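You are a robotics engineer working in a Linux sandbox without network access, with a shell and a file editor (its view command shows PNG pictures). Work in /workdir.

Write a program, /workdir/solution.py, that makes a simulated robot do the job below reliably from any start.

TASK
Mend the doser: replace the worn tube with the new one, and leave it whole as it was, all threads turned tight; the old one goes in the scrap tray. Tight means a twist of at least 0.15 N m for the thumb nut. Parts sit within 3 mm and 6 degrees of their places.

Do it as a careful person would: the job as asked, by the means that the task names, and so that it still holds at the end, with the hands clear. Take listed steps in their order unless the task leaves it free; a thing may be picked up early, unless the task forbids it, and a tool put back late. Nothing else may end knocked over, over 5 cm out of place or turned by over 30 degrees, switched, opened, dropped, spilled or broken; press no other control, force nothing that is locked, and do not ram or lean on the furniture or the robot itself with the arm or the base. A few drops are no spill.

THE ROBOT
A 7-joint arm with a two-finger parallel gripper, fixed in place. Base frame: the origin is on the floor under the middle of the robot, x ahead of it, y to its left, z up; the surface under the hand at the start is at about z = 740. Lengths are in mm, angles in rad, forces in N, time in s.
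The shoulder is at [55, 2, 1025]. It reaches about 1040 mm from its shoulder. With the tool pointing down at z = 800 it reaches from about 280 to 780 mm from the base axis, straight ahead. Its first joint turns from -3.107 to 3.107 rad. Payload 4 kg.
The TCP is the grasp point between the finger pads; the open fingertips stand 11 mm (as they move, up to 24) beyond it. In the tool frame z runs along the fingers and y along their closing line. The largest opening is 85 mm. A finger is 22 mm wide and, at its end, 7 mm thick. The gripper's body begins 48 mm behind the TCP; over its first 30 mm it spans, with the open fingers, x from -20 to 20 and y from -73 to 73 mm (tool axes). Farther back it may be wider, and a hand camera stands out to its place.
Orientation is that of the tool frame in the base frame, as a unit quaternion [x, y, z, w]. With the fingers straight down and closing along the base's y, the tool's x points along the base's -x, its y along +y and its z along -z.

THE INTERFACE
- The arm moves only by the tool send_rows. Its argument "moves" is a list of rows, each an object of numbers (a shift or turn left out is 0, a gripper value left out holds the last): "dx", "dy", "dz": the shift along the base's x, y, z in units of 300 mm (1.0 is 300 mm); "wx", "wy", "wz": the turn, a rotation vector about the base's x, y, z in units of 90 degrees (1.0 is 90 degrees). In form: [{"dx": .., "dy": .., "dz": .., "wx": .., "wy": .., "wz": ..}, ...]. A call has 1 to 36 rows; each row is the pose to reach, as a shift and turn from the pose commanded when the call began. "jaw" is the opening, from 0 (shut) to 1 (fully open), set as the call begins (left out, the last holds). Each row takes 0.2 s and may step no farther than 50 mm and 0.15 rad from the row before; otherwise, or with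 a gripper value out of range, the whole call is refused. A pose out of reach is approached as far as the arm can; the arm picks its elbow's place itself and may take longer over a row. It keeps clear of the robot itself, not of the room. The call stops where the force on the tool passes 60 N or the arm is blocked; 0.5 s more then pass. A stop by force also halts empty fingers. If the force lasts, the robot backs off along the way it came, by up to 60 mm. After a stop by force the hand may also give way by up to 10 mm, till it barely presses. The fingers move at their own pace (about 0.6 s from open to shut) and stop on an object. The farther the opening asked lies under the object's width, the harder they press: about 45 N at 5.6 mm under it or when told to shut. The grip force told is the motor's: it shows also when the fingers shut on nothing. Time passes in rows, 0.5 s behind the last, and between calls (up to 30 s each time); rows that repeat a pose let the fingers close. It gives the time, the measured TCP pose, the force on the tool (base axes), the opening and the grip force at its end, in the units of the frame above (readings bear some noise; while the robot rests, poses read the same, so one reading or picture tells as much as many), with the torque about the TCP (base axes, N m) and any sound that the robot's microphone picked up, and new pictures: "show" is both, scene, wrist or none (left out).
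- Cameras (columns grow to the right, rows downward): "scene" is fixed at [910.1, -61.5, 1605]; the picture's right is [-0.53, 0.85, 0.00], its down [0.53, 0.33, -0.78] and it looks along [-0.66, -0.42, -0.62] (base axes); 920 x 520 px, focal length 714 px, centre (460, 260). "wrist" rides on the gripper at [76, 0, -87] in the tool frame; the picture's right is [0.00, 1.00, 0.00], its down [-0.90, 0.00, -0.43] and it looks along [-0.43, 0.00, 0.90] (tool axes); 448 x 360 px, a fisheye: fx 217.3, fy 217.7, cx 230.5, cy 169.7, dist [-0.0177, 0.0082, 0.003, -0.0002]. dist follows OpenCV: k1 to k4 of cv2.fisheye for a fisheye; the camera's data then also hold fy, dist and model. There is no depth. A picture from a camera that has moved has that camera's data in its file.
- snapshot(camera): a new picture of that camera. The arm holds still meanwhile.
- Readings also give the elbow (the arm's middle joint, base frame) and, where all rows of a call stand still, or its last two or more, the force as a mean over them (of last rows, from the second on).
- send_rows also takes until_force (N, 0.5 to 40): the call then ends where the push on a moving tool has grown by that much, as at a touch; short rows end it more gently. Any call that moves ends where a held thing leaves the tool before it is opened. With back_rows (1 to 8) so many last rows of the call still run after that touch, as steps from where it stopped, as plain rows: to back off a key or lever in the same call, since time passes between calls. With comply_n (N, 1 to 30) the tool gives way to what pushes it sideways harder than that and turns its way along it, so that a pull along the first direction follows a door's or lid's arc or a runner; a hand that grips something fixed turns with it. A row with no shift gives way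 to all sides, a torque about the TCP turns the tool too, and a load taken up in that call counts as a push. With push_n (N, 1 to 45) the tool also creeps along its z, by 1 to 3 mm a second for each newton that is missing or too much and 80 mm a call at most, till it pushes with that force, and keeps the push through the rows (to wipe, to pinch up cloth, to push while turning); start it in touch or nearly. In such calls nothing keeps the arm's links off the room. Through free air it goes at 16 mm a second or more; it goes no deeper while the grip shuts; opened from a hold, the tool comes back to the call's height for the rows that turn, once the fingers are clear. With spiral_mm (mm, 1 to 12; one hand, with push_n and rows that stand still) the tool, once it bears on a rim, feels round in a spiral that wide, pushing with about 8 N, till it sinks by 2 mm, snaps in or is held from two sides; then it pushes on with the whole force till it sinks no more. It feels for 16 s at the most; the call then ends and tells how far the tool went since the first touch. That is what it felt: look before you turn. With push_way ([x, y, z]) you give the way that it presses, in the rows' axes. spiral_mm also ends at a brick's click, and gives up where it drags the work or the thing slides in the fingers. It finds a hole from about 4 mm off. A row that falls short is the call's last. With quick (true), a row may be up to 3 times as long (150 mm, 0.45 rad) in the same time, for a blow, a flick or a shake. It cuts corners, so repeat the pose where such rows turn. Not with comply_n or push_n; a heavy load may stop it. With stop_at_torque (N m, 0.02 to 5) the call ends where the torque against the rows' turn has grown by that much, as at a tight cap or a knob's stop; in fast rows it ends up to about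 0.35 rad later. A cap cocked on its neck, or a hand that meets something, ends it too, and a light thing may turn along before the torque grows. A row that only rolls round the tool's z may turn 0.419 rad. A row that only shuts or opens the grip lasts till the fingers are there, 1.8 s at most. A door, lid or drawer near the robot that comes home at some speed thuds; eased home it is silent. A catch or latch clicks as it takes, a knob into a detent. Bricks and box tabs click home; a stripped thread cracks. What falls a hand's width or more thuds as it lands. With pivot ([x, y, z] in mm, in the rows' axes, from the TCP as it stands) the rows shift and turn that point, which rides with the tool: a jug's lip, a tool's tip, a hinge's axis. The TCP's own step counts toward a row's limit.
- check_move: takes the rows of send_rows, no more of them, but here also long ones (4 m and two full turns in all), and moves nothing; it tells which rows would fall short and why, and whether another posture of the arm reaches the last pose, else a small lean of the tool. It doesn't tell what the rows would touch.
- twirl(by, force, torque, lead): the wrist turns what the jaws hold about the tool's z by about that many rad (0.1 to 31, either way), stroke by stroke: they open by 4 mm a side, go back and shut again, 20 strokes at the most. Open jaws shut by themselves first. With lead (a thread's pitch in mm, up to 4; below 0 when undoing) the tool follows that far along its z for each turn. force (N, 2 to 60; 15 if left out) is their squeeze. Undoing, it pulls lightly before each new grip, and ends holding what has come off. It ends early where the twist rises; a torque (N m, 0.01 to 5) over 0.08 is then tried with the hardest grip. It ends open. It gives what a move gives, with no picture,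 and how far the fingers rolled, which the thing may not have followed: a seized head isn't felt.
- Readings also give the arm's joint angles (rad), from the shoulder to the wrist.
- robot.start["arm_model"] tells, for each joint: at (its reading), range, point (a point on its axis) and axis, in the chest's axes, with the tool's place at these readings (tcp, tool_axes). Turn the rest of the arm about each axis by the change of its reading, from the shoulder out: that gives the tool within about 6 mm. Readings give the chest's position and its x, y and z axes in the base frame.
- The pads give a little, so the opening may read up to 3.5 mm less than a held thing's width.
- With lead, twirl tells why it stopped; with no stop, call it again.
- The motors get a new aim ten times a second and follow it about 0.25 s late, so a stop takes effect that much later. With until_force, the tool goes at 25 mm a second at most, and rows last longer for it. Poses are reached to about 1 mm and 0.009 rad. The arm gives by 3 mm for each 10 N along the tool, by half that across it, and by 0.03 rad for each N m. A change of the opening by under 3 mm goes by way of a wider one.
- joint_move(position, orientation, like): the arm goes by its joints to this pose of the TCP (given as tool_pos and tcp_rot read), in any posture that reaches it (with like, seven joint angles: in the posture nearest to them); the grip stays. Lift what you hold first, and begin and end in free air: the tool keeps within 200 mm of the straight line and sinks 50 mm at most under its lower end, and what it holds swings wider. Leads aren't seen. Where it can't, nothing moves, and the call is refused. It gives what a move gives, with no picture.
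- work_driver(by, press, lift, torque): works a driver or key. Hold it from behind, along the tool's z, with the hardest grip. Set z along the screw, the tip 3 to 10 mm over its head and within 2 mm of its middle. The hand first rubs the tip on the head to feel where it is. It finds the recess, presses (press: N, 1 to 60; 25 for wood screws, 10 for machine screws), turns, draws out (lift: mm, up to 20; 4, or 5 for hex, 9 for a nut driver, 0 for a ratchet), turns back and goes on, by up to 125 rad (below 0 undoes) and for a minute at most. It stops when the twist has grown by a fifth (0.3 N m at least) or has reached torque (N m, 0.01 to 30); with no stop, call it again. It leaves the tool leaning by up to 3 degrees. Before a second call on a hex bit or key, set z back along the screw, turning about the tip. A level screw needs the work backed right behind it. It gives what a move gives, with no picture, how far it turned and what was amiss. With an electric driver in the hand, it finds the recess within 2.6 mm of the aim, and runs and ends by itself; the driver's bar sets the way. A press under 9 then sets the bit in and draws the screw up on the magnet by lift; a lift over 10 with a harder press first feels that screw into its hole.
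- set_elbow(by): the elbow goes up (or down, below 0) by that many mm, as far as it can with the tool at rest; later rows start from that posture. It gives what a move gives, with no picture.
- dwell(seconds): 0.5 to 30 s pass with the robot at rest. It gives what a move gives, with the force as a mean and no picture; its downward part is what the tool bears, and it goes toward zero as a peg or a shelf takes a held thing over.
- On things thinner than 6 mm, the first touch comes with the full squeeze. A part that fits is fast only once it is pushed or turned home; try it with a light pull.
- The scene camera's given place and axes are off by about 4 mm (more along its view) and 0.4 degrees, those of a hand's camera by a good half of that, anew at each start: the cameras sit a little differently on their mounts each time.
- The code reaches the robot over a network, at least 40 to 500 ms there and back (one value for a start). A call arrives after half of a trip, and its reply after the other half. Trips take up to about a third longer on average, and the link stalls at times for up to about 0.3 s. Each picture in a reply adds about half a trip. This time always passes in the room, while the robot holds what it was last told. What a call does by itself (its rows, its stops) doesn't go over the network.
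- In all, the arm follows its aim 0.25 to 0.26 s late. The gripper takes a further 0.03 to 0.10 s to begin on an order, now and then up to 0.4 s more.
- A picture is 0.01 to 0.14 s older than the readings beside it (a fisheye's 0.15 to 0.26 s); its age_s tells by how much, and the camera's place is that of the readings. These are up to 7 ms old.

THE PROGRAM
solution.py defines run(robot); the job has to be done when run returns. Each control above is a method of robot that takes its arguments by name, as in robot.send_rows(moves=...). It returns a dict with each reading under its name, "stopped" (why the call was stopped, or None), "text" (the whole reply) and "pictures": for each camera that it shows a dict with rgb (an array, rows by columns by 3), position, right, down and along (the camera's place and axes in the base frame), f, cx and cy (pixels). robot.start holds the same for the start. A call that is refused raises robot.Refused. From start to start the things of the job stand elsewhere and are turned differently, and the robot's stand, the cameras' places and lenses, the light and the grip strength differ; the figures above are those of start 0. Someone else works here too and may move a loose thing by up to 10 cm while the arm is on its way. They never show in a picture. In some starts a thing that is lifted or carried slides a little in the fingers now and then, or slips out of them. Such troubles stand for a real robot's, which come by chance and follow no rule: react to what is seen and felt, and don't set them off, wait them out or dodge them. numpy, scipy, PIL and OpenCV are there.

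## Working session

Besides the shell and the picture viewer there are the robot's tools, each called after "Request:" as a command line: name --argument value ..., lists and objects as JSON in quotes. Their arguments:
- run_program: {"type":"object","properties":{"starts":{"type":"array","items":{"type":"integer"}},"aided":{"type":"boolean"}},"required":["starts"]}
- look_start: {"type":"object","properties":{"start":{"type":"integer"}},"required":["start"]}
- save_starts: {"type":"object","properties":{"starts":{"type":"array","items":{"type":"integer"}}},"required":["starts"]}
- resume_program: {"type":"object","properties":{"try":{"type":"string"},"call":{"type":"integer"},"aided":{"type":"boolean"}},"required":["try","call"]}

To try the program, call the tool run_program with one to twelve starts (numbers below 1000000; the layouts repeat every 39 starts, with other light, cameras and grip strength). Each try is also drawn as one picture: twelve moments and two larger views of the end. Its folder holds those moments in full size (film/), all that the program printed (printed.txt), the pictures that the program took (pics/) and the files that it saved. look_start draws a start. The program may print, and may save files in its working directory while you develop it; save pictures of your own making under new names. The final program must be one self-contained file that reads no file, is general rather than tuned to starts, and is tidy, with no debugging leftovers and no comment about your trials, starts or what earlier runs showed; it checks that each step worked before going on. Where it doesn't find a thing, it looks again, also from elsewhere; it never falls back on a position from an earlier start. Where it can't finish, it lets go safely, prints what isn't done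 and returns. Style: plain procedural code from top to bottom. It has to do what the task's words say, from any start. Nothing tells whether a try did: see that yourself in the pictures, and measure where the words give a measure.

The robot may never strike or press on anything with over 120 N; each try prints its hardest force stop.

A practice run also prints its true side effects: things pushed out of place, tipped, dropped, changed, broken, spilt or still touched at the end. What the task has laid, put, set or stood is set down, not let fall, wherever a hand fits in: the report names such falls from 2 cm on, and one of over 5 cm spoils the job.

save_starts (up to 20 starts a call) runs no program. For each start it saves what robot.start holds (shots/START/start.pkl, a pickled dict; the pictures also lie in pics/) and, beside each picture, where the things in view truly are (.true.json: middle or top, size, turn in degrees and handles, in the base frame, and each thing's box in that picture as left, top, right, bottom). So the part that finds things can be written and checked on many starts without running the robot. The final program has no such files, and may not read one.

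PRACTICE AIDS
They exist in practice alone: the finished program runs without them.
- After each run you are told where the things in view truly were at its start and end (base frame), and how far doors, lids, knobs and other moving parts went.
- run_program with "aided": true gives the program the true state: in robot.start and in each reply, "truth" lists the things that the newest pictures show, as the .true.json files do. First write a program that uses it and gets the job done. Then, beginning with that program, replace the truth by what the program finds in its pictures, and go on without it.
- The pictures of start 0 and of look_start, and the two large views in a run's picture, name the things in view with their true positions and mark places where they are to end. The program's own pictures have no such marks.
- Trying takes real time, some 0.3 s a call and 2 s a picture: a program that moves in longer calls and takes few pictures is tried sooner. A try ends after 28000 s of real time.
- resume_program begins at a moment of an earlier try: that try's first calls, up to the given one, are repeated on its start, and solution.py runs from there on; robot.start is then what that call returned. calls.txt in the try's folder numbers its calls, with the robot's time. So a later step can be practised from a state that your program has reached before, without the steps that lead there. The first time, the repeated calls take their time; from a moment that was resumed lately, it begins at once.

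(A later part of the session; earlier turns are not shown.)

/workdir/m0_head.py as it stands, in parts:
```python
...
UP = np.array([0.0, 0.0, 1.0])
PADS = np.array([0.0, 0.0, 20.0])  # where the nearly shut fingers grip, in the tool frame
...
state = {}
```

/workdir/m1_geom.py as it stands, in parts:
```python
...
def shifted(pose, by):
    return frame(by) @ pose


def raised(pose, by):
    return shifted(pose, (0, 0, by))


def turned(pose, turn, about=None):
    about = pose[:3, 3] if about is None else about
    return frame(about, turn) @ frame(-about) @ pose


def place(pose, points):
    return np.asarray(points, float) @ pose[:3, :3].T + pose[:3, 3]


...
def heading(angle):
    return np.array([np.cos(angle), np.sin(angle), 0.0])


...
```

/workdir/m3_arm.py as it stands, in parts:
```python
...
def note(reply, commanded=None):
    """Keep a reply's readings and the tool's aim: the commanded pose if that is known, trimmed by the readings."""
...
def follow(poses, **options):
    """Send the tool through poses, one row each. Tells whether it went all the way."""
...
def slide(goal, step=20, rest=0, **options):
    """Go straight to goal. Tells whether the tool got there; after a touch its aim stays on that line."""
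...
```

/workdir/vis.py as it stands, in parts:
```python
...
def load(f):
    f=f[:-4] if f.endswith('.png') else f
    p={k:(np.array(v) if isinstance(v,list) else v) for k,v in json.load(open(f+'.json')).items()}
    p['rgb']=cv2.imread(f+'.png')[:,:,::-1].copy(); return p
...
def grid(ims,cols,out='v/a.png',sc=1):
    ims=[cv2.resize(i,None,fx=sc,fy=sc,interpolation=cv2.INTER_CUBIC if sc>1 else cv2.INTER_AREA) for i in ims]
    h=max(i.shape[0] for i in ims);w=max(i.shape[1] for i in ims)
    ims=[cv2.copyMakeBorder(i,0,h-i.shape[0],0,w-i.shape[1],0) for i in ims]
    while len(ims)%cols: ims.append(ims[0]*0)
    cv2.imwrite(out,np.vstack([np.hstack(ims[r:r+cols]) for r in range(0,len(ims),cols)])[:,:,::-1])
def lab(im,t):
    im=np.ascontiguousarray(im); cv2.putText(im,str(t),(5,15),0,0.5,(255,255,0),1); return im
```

Request:
run_program --starts '[371,384,374,383,388,355,373,362,356,360,387,381]'

```text
start 371: the program ran to its end; ended at 1218 s after 246 calls; force stops 0; side effects: none; picture: runs/022_start371/film.png
truly, at the start (base frame, mm): doser middle [29.0, -700.0, 784.0], turned -169.0 degrees; new tube middle [-195.0, -573.0, 754.0], turned -29.0 degrees; rotor middle [30.0, -709.0, 800.0], turned -169.0 degrees; pump cover middle [30.0, -709.0, 826.0], turned -169.0 degrees; roller middle [51.0, -705.0, 802.0], turned -169.0 degrees; roller middle [10.0, -713.0, 802.0], turned -169.0 degrees; thumb nut middle [89.0, -698.0, 827.0], turned -169.0 degrees; thumb nut middle [-29.0, -720.0, 827.0], turned -169.0 degrees; worn tube middle [27.0, -692.0, 800.0], turned -169.0 degrees; scrap top [275.0, -586.0, 744.0], turned 176.0 degrees; pump barrel middle [-50.0, -310.0, 791.0], turned -173.0 degrees; pump spring middle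 [-250.0, -350.0, 758.0], turned -168.0 degrees; blue spares tray middle [-193.0, -582.0, 744.0], turned -166.0 degrees
truly, at the end (base frame, mm): doser middle [24.0, -697.0, 784.0], turned -173.0 degrees; new tube middle [23.0, -689.0, 800.0], turned -173.0 degrees; rotor middle [25.0, -707.0, 800.0], turned -173.0 degrees; pump cover middle [25.0, -705.0, 826.0], turned -173.0 degrees; roller middle [46.0, -704.0, 802.0], turned -157.0 degrees; roller middle [4.0, -710.0, 802.0], turned 172.0 degrees; thumb nut middle [85.0, -699.0, 827.0], turned -175.0 degrees; thumb nut middle [-34.0, -714.0, 827.0], turned -131.0 degrees; worn tube middle [276.0, -585.0, 754.0], turned -3.0 degrees; scrap top [275.0, -586.0, 744.0], turned 176.0 degrees; doser leaflet middle [50.0, -900.0, 873.0], turned 180.0 degrees; scrap tray middle [275.0, -586.0, 752.0], turned 176.0 degrees; blue spares tray middle [-193.0, -582.0, 744.0], turned -166.0 degrees

start 384: the program ran to its end; ended at 4225 s after 1108 calls; force stops 0; side effects: none; picture: runs/022_start384/film.png
truly, at the start (base frame, mm): doser middle [447.0, -572.0, 784.0], turned -170.0 degrees; new tube middle [241.0, -685.0, 754.0], turned -159.0 degrees; rotor middle [448.0, -580.0, 800.0], turned -170.0 degrees; pump cover middle [448.0, -580.0, 826.0], turned -170.0 degrees; roller middle [469.0, -577.0, 802.0], turned -170.0 degrees; roller middle [428.0, -584.0, 802.0], turned -170.0 degrees; thumb nut middle [507.0, -570.0, 827.0], turned -170.0 degrees; thumb nut middle [389.0, -591.0, 827.0], turned -170.0 degrees; worn tube middle [445.0, -564.0, 800.0], turned -170.0 degrees; scrap top [538.0, -350.0, 744.0], turned -146.0 degrees; scrap tray middle [538.0, -350.0, 752.0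], turned -146.0 degrees; teal t-shirt middle [823.0, -212.0, 784.0], its own corners (two of the hem, then the upper outer ends) [[751.0, -151.0, 743.0], [843.0, -206.0, 742.0], [675.0, -246.0, 752.0], [817.0, -121.0, 741.0]], the middle of its top edge [879.0, -312.0, 745.0], 12% lying open
truly, at the end (base frame, mm): doser middle [452.0, -567.0, 784.0], turned -165.0 degrees; new tube middle [449.0, -559.0, 800.0], turned -165.0 degrees; rotor middle [454.0, -576.0, 800.0], turned -169.0 degrees; pump cover middle [454.0, -575.0, 826.0], turned -165.0 degrees; roller middle [474.0, -573.0, 802.0], turned -166.0 degrees; roller middle [433.0, -580.0, 802.0], turned -147.0 degrees; thumb nut middle [656.0, -539.0, 749.0], turned 77.0 degrees; thumb nut middle [396.0, -591.0, 827.0], turned 177.0 degrees; worn tube middle [538.0, -349.0, 754.0], turned -146.0 degrees; scrap top [538.0, -350.0, 744.0], turned -146.0 degrees; doser leaflet middle [646.0, -705.0, 873.0], turned -137.0 degrees
Stopped: the second nut would not go where it belongs.
Not done: install the second nut.

start 374: the program ran to its end; ended at 1244 s after 267 calls; force stops 0; side effects: none; picture: runs/022_start374/film.png
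truly, at the start (base frame, mm): doser middle [319.0, 539.0, 784.0], turned -10.0 degrees; new tube middle [514.0, 766.0, 754.0], turned 27.0 degrees; rotor middle [321.0, 548.0, 800.0], turned -10.0 degrees; pump cover middle [321.0, 548.0, 826.0], turned -10.0 degrees; roller middle [300.0, 552.0, 802.0], turned -10.0 degrees; roller middle [341.0, 544.0, 802.0], turned -10.0 degrees; thumb nut middle [262.0, 559.0, 827.0], turned -10.0 degrees; thumb nut middle [380.0, 537.0, 827.0], turned -10.0 degrees; worn tube middle [318.0, 531.0, 800.0], turned -10.0 degrees; scrap top [94.0, 676.0, 744.0], turned 30.0 degrees; pump barrel middle [400.0, 410.0, 791.0], turned 7.0 degrees
truly, at the end (base frame, mm): doser middle [319.0, 540.0, 784.0], turned -10.0 degrees; new tube middle [317.0, 532.0, 800.0], turned -10.0 degrees; rotor middle [320.0, 549.0, 800.0], turned -11.0 degrees; pump cover middle [321.0, 549.0, 826.0], turned -10.0 degrees; roller middle [300.0, 552.0, 802.0], turned -23.0 degrees; roller middle [340.0, 545.0, 802.0], turned -11.0 degrees; thumb nut middle [261.0, 559.0, 827.0], turned 42.0 degrees; thumb nut middle [379.0, 538.0, 827.0], turned -8.0 degrees; worn tube middle [94.0, 677.0, 754.0], turned 30.0 degrees; scrap top [94.0, 676.0, 744.0], turned 30.0 degrees; pump barrel middle [400.0, 410.0, 791.0], turned 7.0 degrees; scrap tray middle [94.0, 676.0, 752.0], turned 30.0 degrees

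start 383: the program ran to its end; ended at 1210 s after 245 calls; force stops 0; side effects: none; picture: runs/022_start383/film.png
truly, at the start (base frame, mm): doser middle [468.0, 469.0, 784.0], turned -175.0 degrees; new tube middle [490.0, 731.0, 750.0], turned 33.0 degrees; rotor middle [469.0, 460.0, 800.0], turned -175.0 degrees; pump cover middle [469.0, 460.0, 826.0], turned -175.0 degrees; roller middle [490.0, 462.0, 802.0], turned -175.0 degrees; roller middle [448.0, 458.0, 802.0], turned -175.0 degrees; thumb nut middle [528.0, 466.0, 827.0], turned -175.0 degrees; thumb nut middle [409.0, 455.0, 827.0], turned -175.0 degrees; worn tube middle [467.0, 477.0, 800.0], turned -175.0 degrees; scrap top [648.0, 319.0, 744.0], turned 123.0 degrees; doser leaflet middle [283.0, 283.0, 873.0], turned 135.0 degrees; glass cloth middle [46.0, 551.0, 767.0], its own corners [[43.0, 609.0, 741.0], [-24.0, 663.0, 746.0], [2.0, 547.0, 741.0], [168.0, 508.0, 751.0]], 17% lying open; blue spares tray middle [320.0, 657.0, 744.0], turned 145.0 degrees
truly, at the end (base frame, mm): doser middle [467.0, 469.0, 784.0], turned -175.0 degrees; new tube middle [466.0, 477.0, 800.0], turned -175.0 degrees; rotor middle [468.0, 460.0, 800.0], turned -173.0 degrees; pump cover middle [469.0, 461.0, 826.0], turned -175.0 degrees; roller middle [488.0, 462.0, 802.0], turned -176.0 degrees; roller middle [447.0, 457.0, 802.0], turned -177.0 degrees; thumb nut middle [528.0, 465.0, 827.0], turned -173.0 degrees; thumb nut middle [408.0, 454.0, 827.0], turned 172.0 degrees; worn tube middle [646.0, 320.0, 754.0], turned 123.0 degrees; scrap top [648.0, 319.0, 744.0], turned 123.0 degrees; scrap tray middle [648.0, 319.0, 752.0], turned 123.0 degrees; doser leaflet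 middle [283.0, 283.0, 873.0], turned 135.0 degrees; pump barrel middle [629.0, 771.0, 791.0], turned 142.0 degrees; blue spares tray middle [320.0, 657.0, 744.0], turned 145.0 degrees

start 388: the program ran to its end; ended at 1241 s after 262 calls; force stops 0; side effects: none; picture: runs/022_start388/film.png
truly, at the start (base frame, mm): doser middle [94.0, -590.0, 784.0], turned 164.0 degrees; new tube middle [13.0, -821.0, 750.0], turned 90.0 degrees; rotor middle [91.0, -599.0, 800.0], turned 164.0 degrees; pump cover middle [91.0, -599.0, 826.0], turned 164.0 degrees; roller middle [112.0, -605.0, 802.0], turned 164.0 degrees; roller middle [71.0, -593.0, 802.0], turned 164.0 degrees; thumb nut middle [149.0, -615.0, 827.0], turned 164.0 degrees; thumb nut middle [34.0, -582.0, 827.0], turned 164.0 degrees; worn tube middle [96.0, -582.0, 800.0], turned 164.0 degrees; scrap top [299.0, -771.0, 744.0], turned 177.0 degrees; pump barrel middle [-50.0, -460.0, 791.0], turned -173.0 degrees; pump spring middle [-250.0, -500.0, 758.0], turned -168.0 degrees
truly, at the end (base frame, mm): doser middle [94.0, -591.0, 784.0], turned 164.0 degrees; new tube middle [96.0, -584.0, 800.0], turned 164.0 degrees; rotor middle [91.0, -600.0, 800.0], turned 164.0 degrees; pump cover middle [91.0, -600.0, 826.0], turned 164.0 degrees; roller middle [112.0, -606.0, 802.0], turned 164.0 degrees; roller middle [71.0, -594.0, 802.0], turned 166.0 degrees; thumb nut middle [149.0, -616.0, 827.0], turned 160.0 degrees; thumb nut middle [34.0, -583.0, 827.0], turned 149.0 degrees; worn tube middle [289.0, -755.0, 754.0], turned 178.0 degrees; scrap top [299.0, -771.0, 744.0], turned 177.0 degrees; pump barrel middle [-50.0, -460.0, 791.0], turned -173.0 degrees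; scrap tray middle [299.0, -771.0, 752.0], turned 177.0 degrees

start 355: the program ran to its end; ended at 1138 s after 421 calls; force stops 0; side effects: none; picture: runs/022_start355/film.png
truly, at the start (base frame, mm): doser middle [112.0, -557.0, 784.0], turned 117.0 degrees; new tube middle [-141.0, -699.0, 754.0], turned -160.0 degrees; rotor middle [104.0, -561.0, 800.0], turned 117.0 degrees; pump cover middle [104.0, -561.0, 826.0], turned 117.0 degrees; roller middle [114.0, -580.0, 802.0], turned 117.0 degrees; roller middle [95.0, -543.0, 802.0], turned 117.0 degrees; thumb nut middle [131.0, -615.0, 827.0], turned 117.0 degrees; thumb nut middle [78.0, -508.0, 827.0], turned 117.0 degrees; worn tube middle [120.0, -554.0, 800.0], turned 117.0 degrees; scrap top [327.0, -768.0, 744.0], turned 171.0 degrees; pump barrel middle [0.0, -410.0, 791.0], turned -173.0 degrees; pump spring middle [-200.0, -450.0, 758.0], turned -168.0 degrees; blue spares tray middle [-143.0, -683.0, 744.0], turned 166.0 degrees
truly, at the end (base frame, mm): doser middle [113.0, -557.0, 784.0], turned 117.0 degrees; new tube middle [121.0, -554.0, 802.0], turned 117.0 degrees; rotor middle [100.0, -541.0, 800.0], turned 29.0 degrees; pump cover middle [339.0, -515.0, 752.0], turned -152.0 degrees; roller middle [-81.0, -465.0, 749.0], turned 72.0 degrees; roller middle [9.0, -676.0, 749.0], turned 85.0 degrees; thumb nut middle [226.0, -417.0, 749.0], turned 57.0 degrees; thumb nut middle [-75.0, -525.0, 749.0], turned 30.0 degrees; worn tube middle [323.0, -750.0, 754.0], turned 172.0 degrees; scrap top [327.0, -768.0, 744.0], turned 171.0 degrees; pump barrel middle [0.0, -410.0, 791.0], turned -173.0 degrees; scrap tray middle [327.0, -768.0, 752.0],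 turned 171.0 degrees; blue spares tray middle [-143.0, -683.0, 744.0], turned 166.0 degrees
Stopped: the new tube would not go where it belongs.
Not done: install the new tube, install the first roller, install the second roller, install the cover, install the first nut, install the second nut.

start 373: the program ran to its end; ended at 1240 s after 272 calls; force stops 0; side effects: none; picture: runs/022_start373/film.png
truly, at the start (base frame, mm): doser middle [488.0, 491.0, 784.0], turned 114.0 degrees; new tube middle [343.0, 645.0, 754.0], turned -79.0 degrees; rotor middle [479.0, 487.0, 800.0], turned 114.0 degrees; pump cover middle [479.0, 487.0, 826.0], turned 114.0 degrees; roller middle [488.0, 468.0, 802.0], turned 114.0 degrees; roller middle [471.0, 507.0, 802.0], turned 114.0 degrees; thumb nut middle [504.0, 433.0, 827.0], turned 114.0 degrees; thumb nut middle [455.0, 542.0, 827.0], turned 114.0 degrees; worn tube middle [495.0, 494.0, 800.0], turned 114.0 degrees; scrap top [650.0, 314.0, 744.0], turned 136.0 degrees; doser leaflet middle [283.0, 283.0, 873.0], turned 135.0 degrees
truly, at the end (base frame, mm): doser middle [487.0, 490.0, 784.0], turned 114.0 degrees; new tube middle [495.0, 494.0, 800.0], turned 114.0 degrees; rotor middle [479.0, 487.0, 800.0], turned 113.0 degrees; pump cover middle [479.0, 486.0, 826.0], turned 115.0 degrees; roller middle [487.0, 468.0, 802.0], turned 113.0 degrees; roller middle [471.0, 506.0, 802.0], turned 114.0 degrees; thumb nut middle [504.0, 432.0, 827.0], turned 109.0 degrees; thumb nut middle [454.0, 541.0, 827.0], turned 112.0 degrees; worn tube middle [651.0, 314.0, 754.0], turned -46.0 degrees; scrap top [650.0, 314.0, 744.0], turned 136.0 degrees; doser leaflet middle [283.0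, 283.0, 873.0], turned 135.0 degrees; scrap tray middle [650.0, 314.0, 752.0], turned 136.0 degrees; blue spares tray middle [355.0, 656.0, 744.0], turned 108.0 degrees; pump barrel middle [629.0, 771.0, 791.0], turned 142.0 degrees

start 362: the program ran to its end; ended at 1248 s after 252 calls; force stops 0; side effects: none; picture: runs/022_start362/film.png
truly, at the start (base frame, mm): doser middle [653.0, -74.0, 784.0], turned -28.0 degrees; new tube middle [649.0, -316.0, 754.0], turned 154.0 degrees; rotor middle [657.0, -66.0, 800.0], turned -28.0 degrees; pump cover middle [657.0, -66.0, 826.0], turned -28.0 degrees; roller middle [638.0, -56.0, 802.0], turned -28.0 degrees; roller middle [675.0, -76.0, 802.0], turned -28.0 degrees; thumb nut middle [604.0, -38.0, 827.0], turned -28.0 degrees; thumb nut middle [710.0, -95.0, 827.0], turned -28.0 degrees; worn tube middle [649.0, -81.0, 800.0], turned -28.0 degrees; scrap top [672.0, 172.0, 744.0], turned -85.0 degrees; teal t-shirt middle [682.0, 433.0, 784.0], its own corners (two of the hem, then the upper outer ends) [[588.0, 425.0, 743.0], [692.0, 451.0, 742.0], [601.0, 304.0, 752.0], [613.0, 492.0, 741.0]], the middle of its top edge [792.0, 401.0, 745.0], 12% lying open; scrap tray middle [672.0, 172.0, 752.0], turned -85.0 degrees
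truly, at the end (base frame, mm): doser middle [652.0, -74.0, 784.0], turned -28.0 degrees; new tube middle [649.0, -81.0, 800.0], turned -28.0 degrees; rotor middle [657.0, -66.0, 800.0], turned -27.0 degrees; pump cover middle [657.0, -66.0, 826.0], turned -28.0 degrees; roller middle [638.0, -57.0, 802.0], turned -30.0 degrees; roller middle [675.0, -75.0, 802.0], turned -31.0 degrees; thumb nut middle [604.0, -38.0, 827.0], turned -28.0 degrees; thumb nut middle [710.0, -94.0, 827.0], turned -41.0 degrees; worn tube middle [670.0, 173.0, 754.0], turned 96.0 degrees; scrap top [672.0, 172.0, 744.0], turned -85.0 degrees; doser leaflet middle [900.0, -50.0, 873.0], turned -90.0 degrees; scrap tray middle [672.0, 172.0, 752.0], turned -85.0 degrees; pump barrel middle [310.0, -150.0, 791.0], turned -83.0 degrees; blue spares tray middle [661.0, -309.0, 744.0], turned -68.0 degrees

start 356: the program ran to its end; ended at 1252 s after 244 calls; force stops 0; side effects: none; picture: runs/022_start356/film.png
truly, at the start (base frame, mm): doser middle [444.0, -33.0, 784.0], turned -72.0 degrees; new tube middle [579.0, -349.0, 753.0], turned 163.0 degrees; rotor middle [452.0, -30.0, 800.0], turned -72.0 degrees; pump cover middle [452.0, -30.0, 826.0], turned -72.0 degrees; roller middle [446.0, -10.0, 802.0], turned -72.0 degrees; roller middle [459.0, -50.0, 802.0], turned -72.0 degrees; thumb nut middle [434.0, 27.0, 827.0], turned -72.0 degrees; thumb nut middle [471.0, -87.0, 827.0], turned -72.0 degrees; worn tube middle [436.0, -35.0, 800.0], turned -72.0 degrees; scrap top [593.0, 187.0, 744.0], turned -99.0 degrees; pump barrel middle [310.0, -100.0, 791.0], turned -83.0 degrees; scrap tray middle [593.0, 187.0, 752.0], turned -99.0 degrees
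truly, at the end (base frame, mm): doser middle [444.0, -32.0, 784.0], turned -72.0 degrees; new tube middle [435.0, -35.0, 800.0], turned -72.0 degrees; rotor middle [452.0, -30.0, 800.0], turned -73.0 degrees; pump cover middle [451.0, -30.0, 826.0], turned -72.0 degrees; roller middle [446.0, -10.0, 802.0], turned -71.0 degrees; roller middle [459.0, -49.0, 802.0], turned -76.0 degrees; thumb nut middle [434.0, 28.0, 827.0], turned -82.0 degrees; thumb nut middle [471.0, -87.0, 827.0], turned -72.0 degrees; worn tube middle [593.0, 188.0, 754.0], turned 81.0 degrees; scrap top [593.0, 187.0, 744.0], turned -99.0 degrees; pump barrel middle [310.0, -100.0, 791.0], turned -83.0 degrees; scrap tray middle [593.0, 187.0, 752.0], turned -99.0 degrees; pump spring middle [350.0, -300.0, 758.0], turned -78.0 degrees; blue spares tray middle [630.0, -243.0, 744.0], turned -106.0 degrees

start 360: the program ran to its end; ended at 1201 s after 237 calls; force stops 0; side effects: none; picture: runs/022_start360/film.png
truly, at the start (base frame, mm): doser middle [447.0, -514.0, 784.0], turned -103.0 degrees; new tube middle [269.0, -673.0, 756.0], turned -179.0 degrees; rotor middle [456.0, -516.0, 800.0], turned -103.0 degrees; pump cover middle [456.0, -516.0, 826.0], turned -103.0 degrees; roller middle [460.0, -495.0, 802.0], turned -103.0 degrees; roller middle [451.0, -536.0, 802.0], turned -103.0 degrees; thumb nut middle [469.0, -457.0, 827.0], turned -103.0 degrees; thumb nut middle [442.0, -574.0, 827.0], turned -103.0 degrees; worn tube middle [439.0, -512.0, 800.0], turned -103.0 degrees; scrap top [630.0, -380.0, 744.0], turned -121.0 degrees; scrap tray middle [630.0, -380.0, 752.0], turned -121.0 degrees; teal t-shirt middle [823.0, -212.0, 784.0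], its own corners (two of the hem, then the upper outer ends) [[751.0, -151.0, 743.0], [843.0, -206.0, 742.0], [675.0, -246.0, 752.0], [817.0, -121.0, 741.0]], the middle of its top edge [879.0, -312.0, 745.0], 12% lying open
truly, at the end (base frame, mm): doser middle [447.0, -514.0, 784.0], turned -103.0 degrees; new tube middle [439.0, -512.0, 800.0], turned -104.0 degrees; rotor middle [456.0, -516.0, 800.0], turned -103.0 degrees; pump cover middle [456.0, -515.0, 826.0], turned -103.0 degrees; roller middle [461.0, -496.0, 802.0], turned -103.0 degrees; roller middle [451.0, -537.0, 802.0], turned -104.0 degrees; thumb nut middle [470.0, -457.0, 827.0], turned -111.0 degrees; thumb nut middle [442.0, -574.0, 827.0], turned -111.0 degrees; worn tube middle [631.0, -382.0, 754.0], turned -121.0 degrees; scrap top [630.0, -380.0, 744.0], turned -121.0 degrees; scrap tray middle [630.0, -380.0, 752.0], turned -121.0 degrees; doser leaflet middle [646.0, -709.0, 873.0], turned -135.0 degrees; pump barrel middle [148.0, -361.0, 791.0], turned -128.0 degrees; blue spares tray middle [242.0, -652.0, 744.0], turned -127.0 degrees

start 387: the program ran to its end; ended at 1178 s after 228 calls; force stops 0; side effects: none; picture: runs/022_start387/film.png
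truly, at the start (base frame, mm): doser middle [478.0, -518.0, 784.0], turned -174.0 degrees; new tube middle [295.0, -622.0, 754.0], turned -75.0 degrees; rotor middle [479.0, -527.0, 800.0], turned -174.0 degrees; pump cover middle [479.0, -527.0, 826.0], turned -174.0 degrees; roller middle [499.0, -524.0, 802.0], turned -174.0 degrees; roller middle [458.0, -529.0, 802.0], turned -174.0 degrees; thumb nut middle [538.0, -520.0, 827.0], turned -174.0 degrees; thumb nut middle [419.0, -533.0, 827.0], turned -174.0 degrees; worn tube middle [477.0, -510.0, 800.0], turned -174.0 degrees; scrap top [595.0, -339.0, 744.0], turned -139.0 degrees; pump spring middle [35.0, -530.0, 758.0], turned -123.0 degrees; pump barrel middle [148.0, -361.0, 791.0], turned -128.0 degrees; blue spares tray middle [274.0, -616.0, 744.0], turned -140.0 degrees
truly, at the end (base frame, mm): doser middle [478.0, -518.0, 784.0], turned -174.0 degrees; new tube middle [477.0, -510.0, 800.0], turned -174.0 degrees; rotor middle [478.0, -527.0, 800.0], turned -172.0 degrees; pump cover middle [479.0, -527.0, 826.0], turned -174.0 degrees; roller middle [499.0, -524.0, 802.0], turned -171.0 degrees; roller middle [458.0, -530.0, 802.0], turned -177.0 degrees; thumb nut middle [538.0, -520.0, 827.0], turned -168.0 degrees; thumb nut middle [419.0, -533.0, 827.0], turned -177.0 degrees; worn tube middle [596.0, -339.0, 754.0], turned -139.0 degrees; scrap top [595.0, -339.0, 744.0], turned -139.0 degrees; doser leaflet middle [636.0, -707.0, 873.0], turned -135.0 degrees; scrap tray middle [595.0, -339.0, 752.0], turned -139.0 degrees; blue spares tray middle [274.0, -616.0, 744.0], turned -140.0 degrees

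start 381: the program ran to its end; ended at 1181 s after 233 calls; force stops 0; side effects: none; picture: runs/022_start381/film.png
truly, at the start (base frame, mm): doser middle [100.0, -547.0, 784.0], turned 178.0 degrees; new tube middle [87.0, -761.0, 750.0], turned 108.0 degrees; rotor middle [100.0, -556.0, 800.0], turned 178.0 degrees; pump cover middle [100.0, -556.0, 826.0], turned 178.0 degrees; roller middle [121.0, -557.0, 802.0], turned 178.0 degrees; roller middle [79.0, -556.0, 802.0], turned 178.0 degrees; thumb nut middle [160.0, -558.0, 827.0], turned 178.0 degrees; thumb nut middle [40.0, -554.0, 827.0], turned 178.0 degrees; worn tube middle [100.0, -539.0, 800.0], turned 178.0 degrees; scrap top [290.0, -704.0, 744.0], turned 171.0 degrees; pump barrel middle [-50.0, -410.0, 791.0], turned -173.0 degrees; scrap tray middle [290.0, -704.0, 752.0], turned 171.0 degrees
truly, at the end (base frame, mm): doser middle [100.0, -548.0, 784.0], turned 178.0 degrees; new tube middle [100.0, -540.0, 800.0], turned 178.0 degrees; rotor middle [100.0, -557.0, 800.0], turned 177.0 degrees; pump cover middle [99.0, -557.0, 826.0], turned 178.0 degrees; roller middle [120.0, -558.0, 802.0], turned -177.0 degrees; roller middle [79.0, -556.0, 802.0], turned 177.0 degrees; thumb nut middle [160.0, -558.0, 827.0], turned -178.0 degrees; thumb nut middle [40.0, -555.0, 827.0], turned 173.0 degrees; worn tube middle [290.0, -704.0, 754.0], turned 171.0 degrees; scrap top [290.0, -704.0, 744.0], turned 171.0 degrees; scrap tray middle [290.0, -704.0, 752.0], turned 171.0 degrees; pump barrel middle [-50.0, -410.0, 791.0], turned -173.0 degrees
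```

```bash
cd /workdir; head -c 1500 runs/022_start355/calls.txt; echo; sed -n '95,150p' runs/022_start355/calls.txt | cut -c1-160; ls runs/022_start355/pics | grep png | tr '\n' ' ' | cut -c1-1500
```

```text
1 1.2 s send_rows
2 1.4 s snapshot
3 1.8 s snapshot
4 32.7 s send_rows
5 35.4 s send_rows
6 35.6 s snapshot
7 39.8 s send_rows
8 40.0 s snapshot
9 44.1 s send_rows
10 44.3 s snapshot
11 54.2 s send_rows
12 54.3 s snapshot
13 58.5 s send_rows
14 58.7 s snapshot
15 62.9 s send_rows
16 63.0 s snapshot
17 64.2 s snapshot
18 64.8 s snapshot
19 65.5 s snapshot
20 73.0 s send_rows
21 76.0 s send_rows
22 76.2 s snapshot
23 80.4 s send_rows
24 80.6 s snapshot
25 84.8 s send_rows
26 84.9 s snapshot
27 85.2 s snapshot
28 90.8 s send_rows
29 97.4 s send_rows
30 97.6 s snapshot
31 99.3 s send_rows
32 102.5 s send_rows
33 103.6 s send_rows
34 166.0 s twirl
35 237.2 s twirl
36 305.4 s twirl
37 305.6 s snapshot
38 307.2 s send_rows
39 314.7 s send_rows
40 314.9 s snapshot
41 319.7 s send_rows
42 323.2 s send_rows
43 324.7 s send_rows
44 325.8 s send_rows
45 327.0 s send_rows
46 327.2 s snapshot
47 328.2 s send_rows
48 332.5 s send_rows
49 332.6 s snapshot
50 334.3 s send_rows
51 337.4 s send_rows
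52 338.5 s send_rows
53 400.9 s twirl
54 470.2 s twirl
55 536.7 s twirl
56 536.9 s snapshot
57 538.5 s send_rows
58 544.2 s send_rows
59 544.4 s snapshot
60 549.2 s send_rows
61 552.8 s send_rows
62 554.3 s send_rows
63 555.3 s send_rows
64 556.6 s send_rows
65 556.8 s snapshot
66 557.8 s send_rows
67 561.9 s send_rows
68 562.0 s snapshot
69 563.7 s send_rows
70 566.8 s send_rows
71 568.1 s send_rows
72 568.2 s snapshot
73 570.1 s send_rows
74 574.0 s send_rows
75 574.1 s snapshot
76 579.0 s send_ro
95 613.5 s send_rows
96 614.8 s send_rows
97 615.0 s snapshot
98 616.0 s send_rows
99 618.7 s send_rows
100 618.8 s snapshot
101 620.5 s send_rows
102 623.6 s send_rows
103 624.6 s send_rows
104 624.8 s snapshot
105 626.8 s send_rows
106 629.7 s send_rows
107 629.9 s snapshot
108 634.7 s send_rows
109 638.6 s send_rows
110 639.9 s send_rows
111 641.0 s send_rows
112 642.2 s send_rows
113 642.4 s snapshot
114 643.9 s send_rows
115 647.2 s send_rows
116 647.3 s snapshot
117 649.0 s send_rows
118 652.0 s send_rows
119 653.1 s send_rows
120 653.3 s snapshot
121 655.5 s send_rows
122 659.0 s send_rows
123 659.1 s snapshot
124 661.0 s send_rows
125 661.1 s snapshot
126 665.8 s send_rows
127 670.4 s send_rows
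128 671.8 s send_rows
129 672.9 s send_rows
130 674.1 s send_rows
131 674.3 s snapshot
132 675.9 s send_rows
133 680.8 s send_rows
134 681.0 s snapshot
135 682.2 s send_rows
136 685.3 s send_rows
137 686.4 s send_rows
138 686.5 s snapshot
139 688.8 s send_rows
140 693.0 s send_rows
141 693.2 s snapshot
142 694.5 s send_rows
143 701.0 s send_rows
144 701.9 s send_rows
145 703.9 s send_rows
146 704.8 s send_rows
147 706.9 s send_rows
148 708.0 s send_rows
149 709.2 s send_rows
150 709.4 s snapshot
000_scene.png 000_wrist.png 002_scene.png 003_scene.png 007_wrist.png 010_wrist.png 012_wrist.png 015_wrist.png 017_wrist.png 020_wrist.png 021_scene.png 022_scene.png 023_scene.png 027_wrist.png 030_wrist.png 032_wrist.png 033_scene.png 038_wrist.png 049_wrist.png 052_wrist.png 059_wrist.png 062_wrist.png 072_wrist.png 075_wrist.png 081_wrist.png 084_wrist.png 089_wrist.png 092_wrist.png 098_wrist.png 101_wrist.png 106_wrist.png 109_wrist.png 115_wrist.png 118_wrist.png 122_wrist.png 126_wrist.png 132_wrist.png 135_wrist.png 139_wrist.png 142_wrist.png 144_wrist.png 151_wrist.png 154_wrist.png 158_wrist.png 161_wrist.png 171_wrist.png 174_wrist.png 178_wrist.png 181_wrist.png 197_wrist.png 200_wrist.png 204_wrist.png 207_wrist.png 228_wrist.png 249_wrist.png 254_wrist.png 257_wrist.png 261_wrist.png 264_wrist.png 275_wrist.png 278_wrist.png 282_wrist.png 285_wrist.png 295_wrist.png 298_wrist.png 302_wrist.png 306_wrist.png 326_wrist.png 336_wrist.png 339_wrist.png 343_wrist.png 346_wrist.png 361_wrist.png 364_wrist.png 368_wrist.png 372_wrist.png 395_wrist.png 405_wrist.png 408_wrist.png 412_wrist.png 415_wrist.png 429_wrist.png 432_wrist.png 436_wrist.png 439_wrist.png 450_wrist.png 
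```

```bash
cd /workdir && cat > mp.py <<'E'
import sys
from vis import *
run=sys.argv[1]; a,b=int(sys.argv[2]),int(sys.argv[3])
fs=[f for f in sorted(glob.glob('runs/%s/pics/*_wrist.png'%run),key=lambda f:int(f.split('/')[-1].split('_')[0])) if a<=int(f.split('/')[-1].split('_')[0])<=b]
grid([lab((255*(load(f)['rgb'][20:290,60:400]/255.)**0.7).astype(np.uint8),f.split('/')[-1][:4]) for f in fs],int(sys.argv[4]) if len(sys.argv)>4 else 5)
E
python3 mp.py 022_start355 98 171 5
```

```text
(no output)
```

View /workdir/v/a.png

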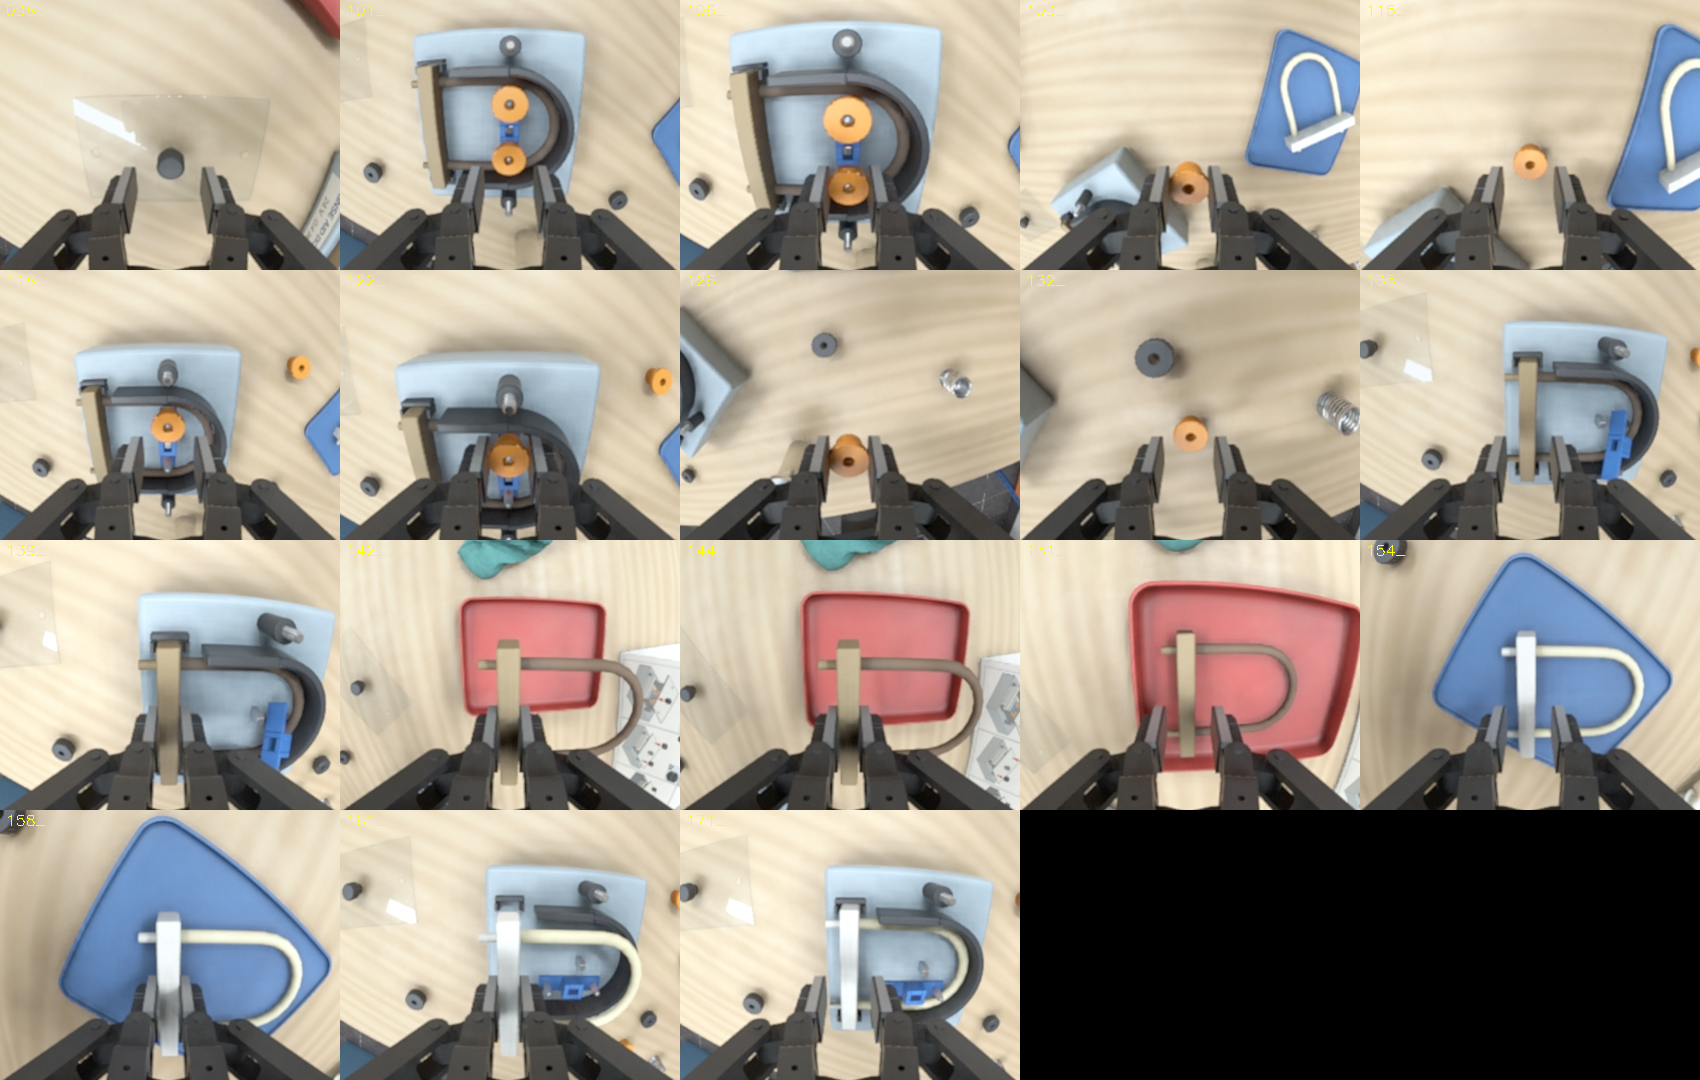

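```bash
cd /workdir && cp solution.py final022.py && cat > solution.py <<'E'
import numpy as np
def show(tag,r,robot):
    s=robot.snapshot(camera='wrist')
    print(tag,r['tool_pos'],r['contact_force'],r['torque'],r['gripper_width'],[(x['name'],x['centre'],x['tilt'],x['yaw']) for x in s['truth'] if x['name'] in('rotor','roller') and x['centre'][2]>780])
def run(robot):
    show('start',robot.dwell(seconds=0.5),robot); print(robot.start['tcp_rot'])
    r=robot.send_rows(moves=[dict(dz=22*k/6/300) for k in range(1,7)],until_force=12); show('lift',r,robot)
    show('rest',robot.dwell(seconds=0.5),robot)
    r=robot.send_rows(moves=[dict(dz=10/300)]); show('more',r,robot)
E
```

```text
(no output)
```

Request:
resume_program --try "022_start355" --call 104 --aided true

```text
start 355: the program ran to its end; ended at 631 s after 8 calls; force stops 0; side effects: dp roller0 is still touched; picture: runs/023_start355/film.png
truly, at the start (base frame, mm): doser middle [112.0, -557.0, 784.0], turned 117.0 degrees; new tube middle [-141.0, -699.0, 754.0], turned -160.0 degrees; rotor middle [104.0, -561.0, 800.0], turned 117.0 degrees; pump cover middle [104.0, -561.0, 826.0], turned 117.0 degrees; roller middle [114.0, -580.0, 802.0], turned 117.0 degrees; roller middle [95.0, -543.0, 802.0], turned 117.0 degrees; thumb nut middle [131.0, -615.0, 827.0], turned 117.0 degrees; thumb nut middle [78.0, -508.0, 827.0], turned 117.0 degrees; worn tube middle [120.0, -554.0, 800.0], turned 117.0 degrees; scrap top [327.0, -768.0, 744.0], turned 171.0 degrees; pump barrel middle [0.0, -410.0, 791.0], turned -173.0 degrees; pump spring middle [-200.0, -450.0, 758.0], turned -168.0 degrees; blue spares tray middle [-143.0, -683.0, 744.0], turned 166.0 degrees
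truly, at the end (base frame, mm): doser middle [112.0, -557.0, 784.0], turned 117.0 degrees; new tube middle [-141.0, -699.0, 754.0], turned -160.0 degrees; rotor middle [104.0, -559.0, 830.0], turned 117.0 degrees; pump cover middle [339.0, -515.0, 752.0], turned -152.0 degrees; roller middle [113.0, -578.0, 836.0], turned 116.0 degrees; roller middle [9.0, -676.0, 749.0], turned 85.0 degrees; thumb nut middle [226.0, -417.0, 749.0], turned 57.0 degrees; thumb nut middle [-75.0, -525.0, 749.0], turned 30.0 degrees; worn tube middle [119.0, -553.0, 800.0], turned 116.0 degrees; scrap top [327.0, -768.0, 744.0], turned 171.0 degrees; pump barrel middle [0.0, -410.0, 791.0], turned -173.0 degrees; blue spares tray middle [-143.0, -683.0, 744.0], turned 166.0 degrees; scrap tray middle [327.0, -768.0, 752.0], turned 171.0 degrees; pump spring middle [-200.0, -450.0, 758.0], turned -168.0 degrees; doser leaflet middle [100.0, -1000.0, 873.0], turned -180.0 degrees
start [113.9, -580.2, 822.9] [1.1, -0.8, -0.2] [0.0, -0.02, -0.03] 24.8 [('rotor', [104.0, -561.0, 800.0], 0, 117.0), ('roller', [113.0, -579.0, 802.0], 0, 116.0)]
[0.853, -0.521, 0.0, 0.001]
lift [114.6, -578.5, 846.4] [0.1, -0.1, -0.5] [-0.04, 0.02, -0.01] 24.8 [('rotor', [104.0, -559.0, 819.0], 5, 117.0), ('roller', [114.0, -577.0, 826.0], 0, 116.0)]
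rest [114.7, -578.6, 846.2] [-0.5, -0.2, 0.0] [0.0, 0.0, 0.0] 24.8 [('rotor', [105.0, -559.0, 819.0], 5, 117.0), ('roller', [114.0, -577.0, 826.0], 0, 116.0)]
more [113.8, -579.4, 857.4] [0.1, -0.1, -0.1] [-0.06, 0.0, 0.01] 24.8 [('rotor', [104.0, -559.0, 830.0], 5, 117.0), ('roller', [113.0, -578.0, 837.0], 0, 116.0)]
```

```bash
cd /workdir && awk '$4=="twirl"{printf "%s:%s ",$1,$2}' runs/022_start384/calls.txt; echo; sed -n '205,300p' runs/022_start384/calls.txt | awk '{printf "%s:%s%s ",$1,$2,substr($4,2,1)}'; echo; ls runs/022_start384/pics | grep wrist.png | sort -n | sed 's/_wrist.png//' | tr '\n' ' ' | cut -c1-700
```

```text
27:170.4 28:239.9 29:291.2 46:390.6 47:461.1 48:530.5 216:951.2 217:1023.4 218:1062.2 236:1111.7 239:1123.5 242:1135.3 245:1147.2 248:1159.0 
205:863.2e 206:868.6e 207:869.1n 208:870.8e 209:873.6e 210:875.6e 211:877.6e 212:879.9e 213:881.3e 214:882.5e 215:885.6e 216:951.2w 217:1023.4w 218:1062.2w 219:1063.6e 220:1065.3e 221:1066.6e 222:1068.2e 223:1068.7n 224:1070.2e 225:1073.9e 226:1074.3n 227:1076.5e 228:1079.9e 229:1081.5e 230:1081.9n 231:1084.0e 232:1089.0e 233:1089.4n 234:1091.2e 235:1094.0e 236:1111.7w 237:1112.9e 238:1121.1e 239:1123.5w 240:1124.7e 241:1132.9e 242:1135.3w 243:1136.6e 244:1144.7e 245:1147.2w 246:1148.4e 247:1156.6e 248:1159.0w 249:1160.2e 250:1168.4e 251:1170.0e 252:1171.8e 253:1172.3n 254:1173.9e 255:1180.1e 256:1180.5n 257:1182.7e 258:1186.0e 259:1187.7e 260:1189.2e 261:1190.8e 262:1191.3n 263:1193.2e 264:1197.0e 265:1197.5n 266:1202.1e 267:1202.6n 268:1207.2e 269:1207.7n 270:1208.5n 271:1217.7e 272:1219.5e 273:1220.0n 274:1224.0e 275:1224.4n 276:1237.2e 277:1237.7n 278:1241.7e 279:1242.2n 280:1253.3e 281:1253.8n 282:1257.8e 283:1258.3n 284:1270.0e 285:1270.5n 286:1279.0e 287:1279.5n 288:1292.9e 289:1296.3e 290:1296.8n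 291:1301.0e 292:1301.5n 293:1313.9e 294:1314.3n 295:1318.6e 296:1319.0n 297:1325.2e 298:1330.0e 299:1330.5n 300:1335.2e 
000 008 011 014 017 020 023 030 041 044 051 054 065 068 074 077 080 084 087 094 097 102 105 112 115 122 126 130 136 139 143 147 149 155 158 163 166 173 176 181 184 189 192 196 199 205 208 212 215 221 225 229 232 250 253 258 261 282 285 291 294 296 299 303 305 307 309 311 313 315 318 321 323 325 327 330 332 334 338 340 342 344 346 348 350 352 355 357 360 362 365 368 370 372 375 377 379 381 383 385 388 391 394 396 398 400 403 405 407 410 412 414 416 418 420 422 424 427 429 432 434 437 445 448 450 452 455 457 459 461 464 466 468 470 472 474 478 480 483 485 487 490 492 494 496 498 500 502 504 506 508 510 512 515 524 527 529 531 535 537 539 541 544 546 548 550 552 554 558 560 563 565 567 570 572 
```

```bash
cd /workdir && python3 mp.py 022_start384 212 299 5; cat > e7.py <<'E'

def log(*a): pass
def rotor():
    s=state['robot'].snapshot(camera='wrist'); x=[x for x in s['truth'] if x['name']=='rotor']
    return '%d/t%d'%(x[0]['centre'][2]-800,x[0]['tilt']) if x else '?'
def run(robot):
    state.update(robot=robot,held=None); note(robot.start); A=state['aim']; X=heading(np.radians(117)); Y=np.cross(UP,X)
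    k=0
    for dx,dy in [(0,0),(0,0),(0,0),(1,0),(1,0),(1,0),(2,0),(2,0),(2,0),(-1,0),(-2,0),(0,1.5),(0,-1.5),(1,1.5),(1,-1.5)]:
        B=shifted(A,X*dx+Y*dy); slide(B); C=raised(B,10); slide(C,step=4,until_force=12); out=[dx,dy,rotor()]
        if not out[-1].startswith('0/'):
            k+=1
            if k%3==0:
                follow([turned(C,UP*a) for a in (0.2,0.2,-0.2,-0.2,0.2,0.2,-0.2,-0.2,0)]); out+=['twist',rotor()]
            elif k%3==1:
                follow([turned(C,Y*a,place(C,PADS)) for a in (0.05,0.1,0.1,0.05,0)]); out+=['tilt',rotor()]
            else:
                follow([shifted(C,X*a) for a in (-1.5,-1.5,0,1.5,1.5,0)]); out+=['shift',rotor()]
        slide(A,step=3,until_force=12); print(*out,'| back',rotor(),np.round(state['reading']['contact_force']))
E
cat m0_head.py m1_geom.py m2_cam.py m3_arm.py e7.py > solution.py
```

```text
(no output)
```

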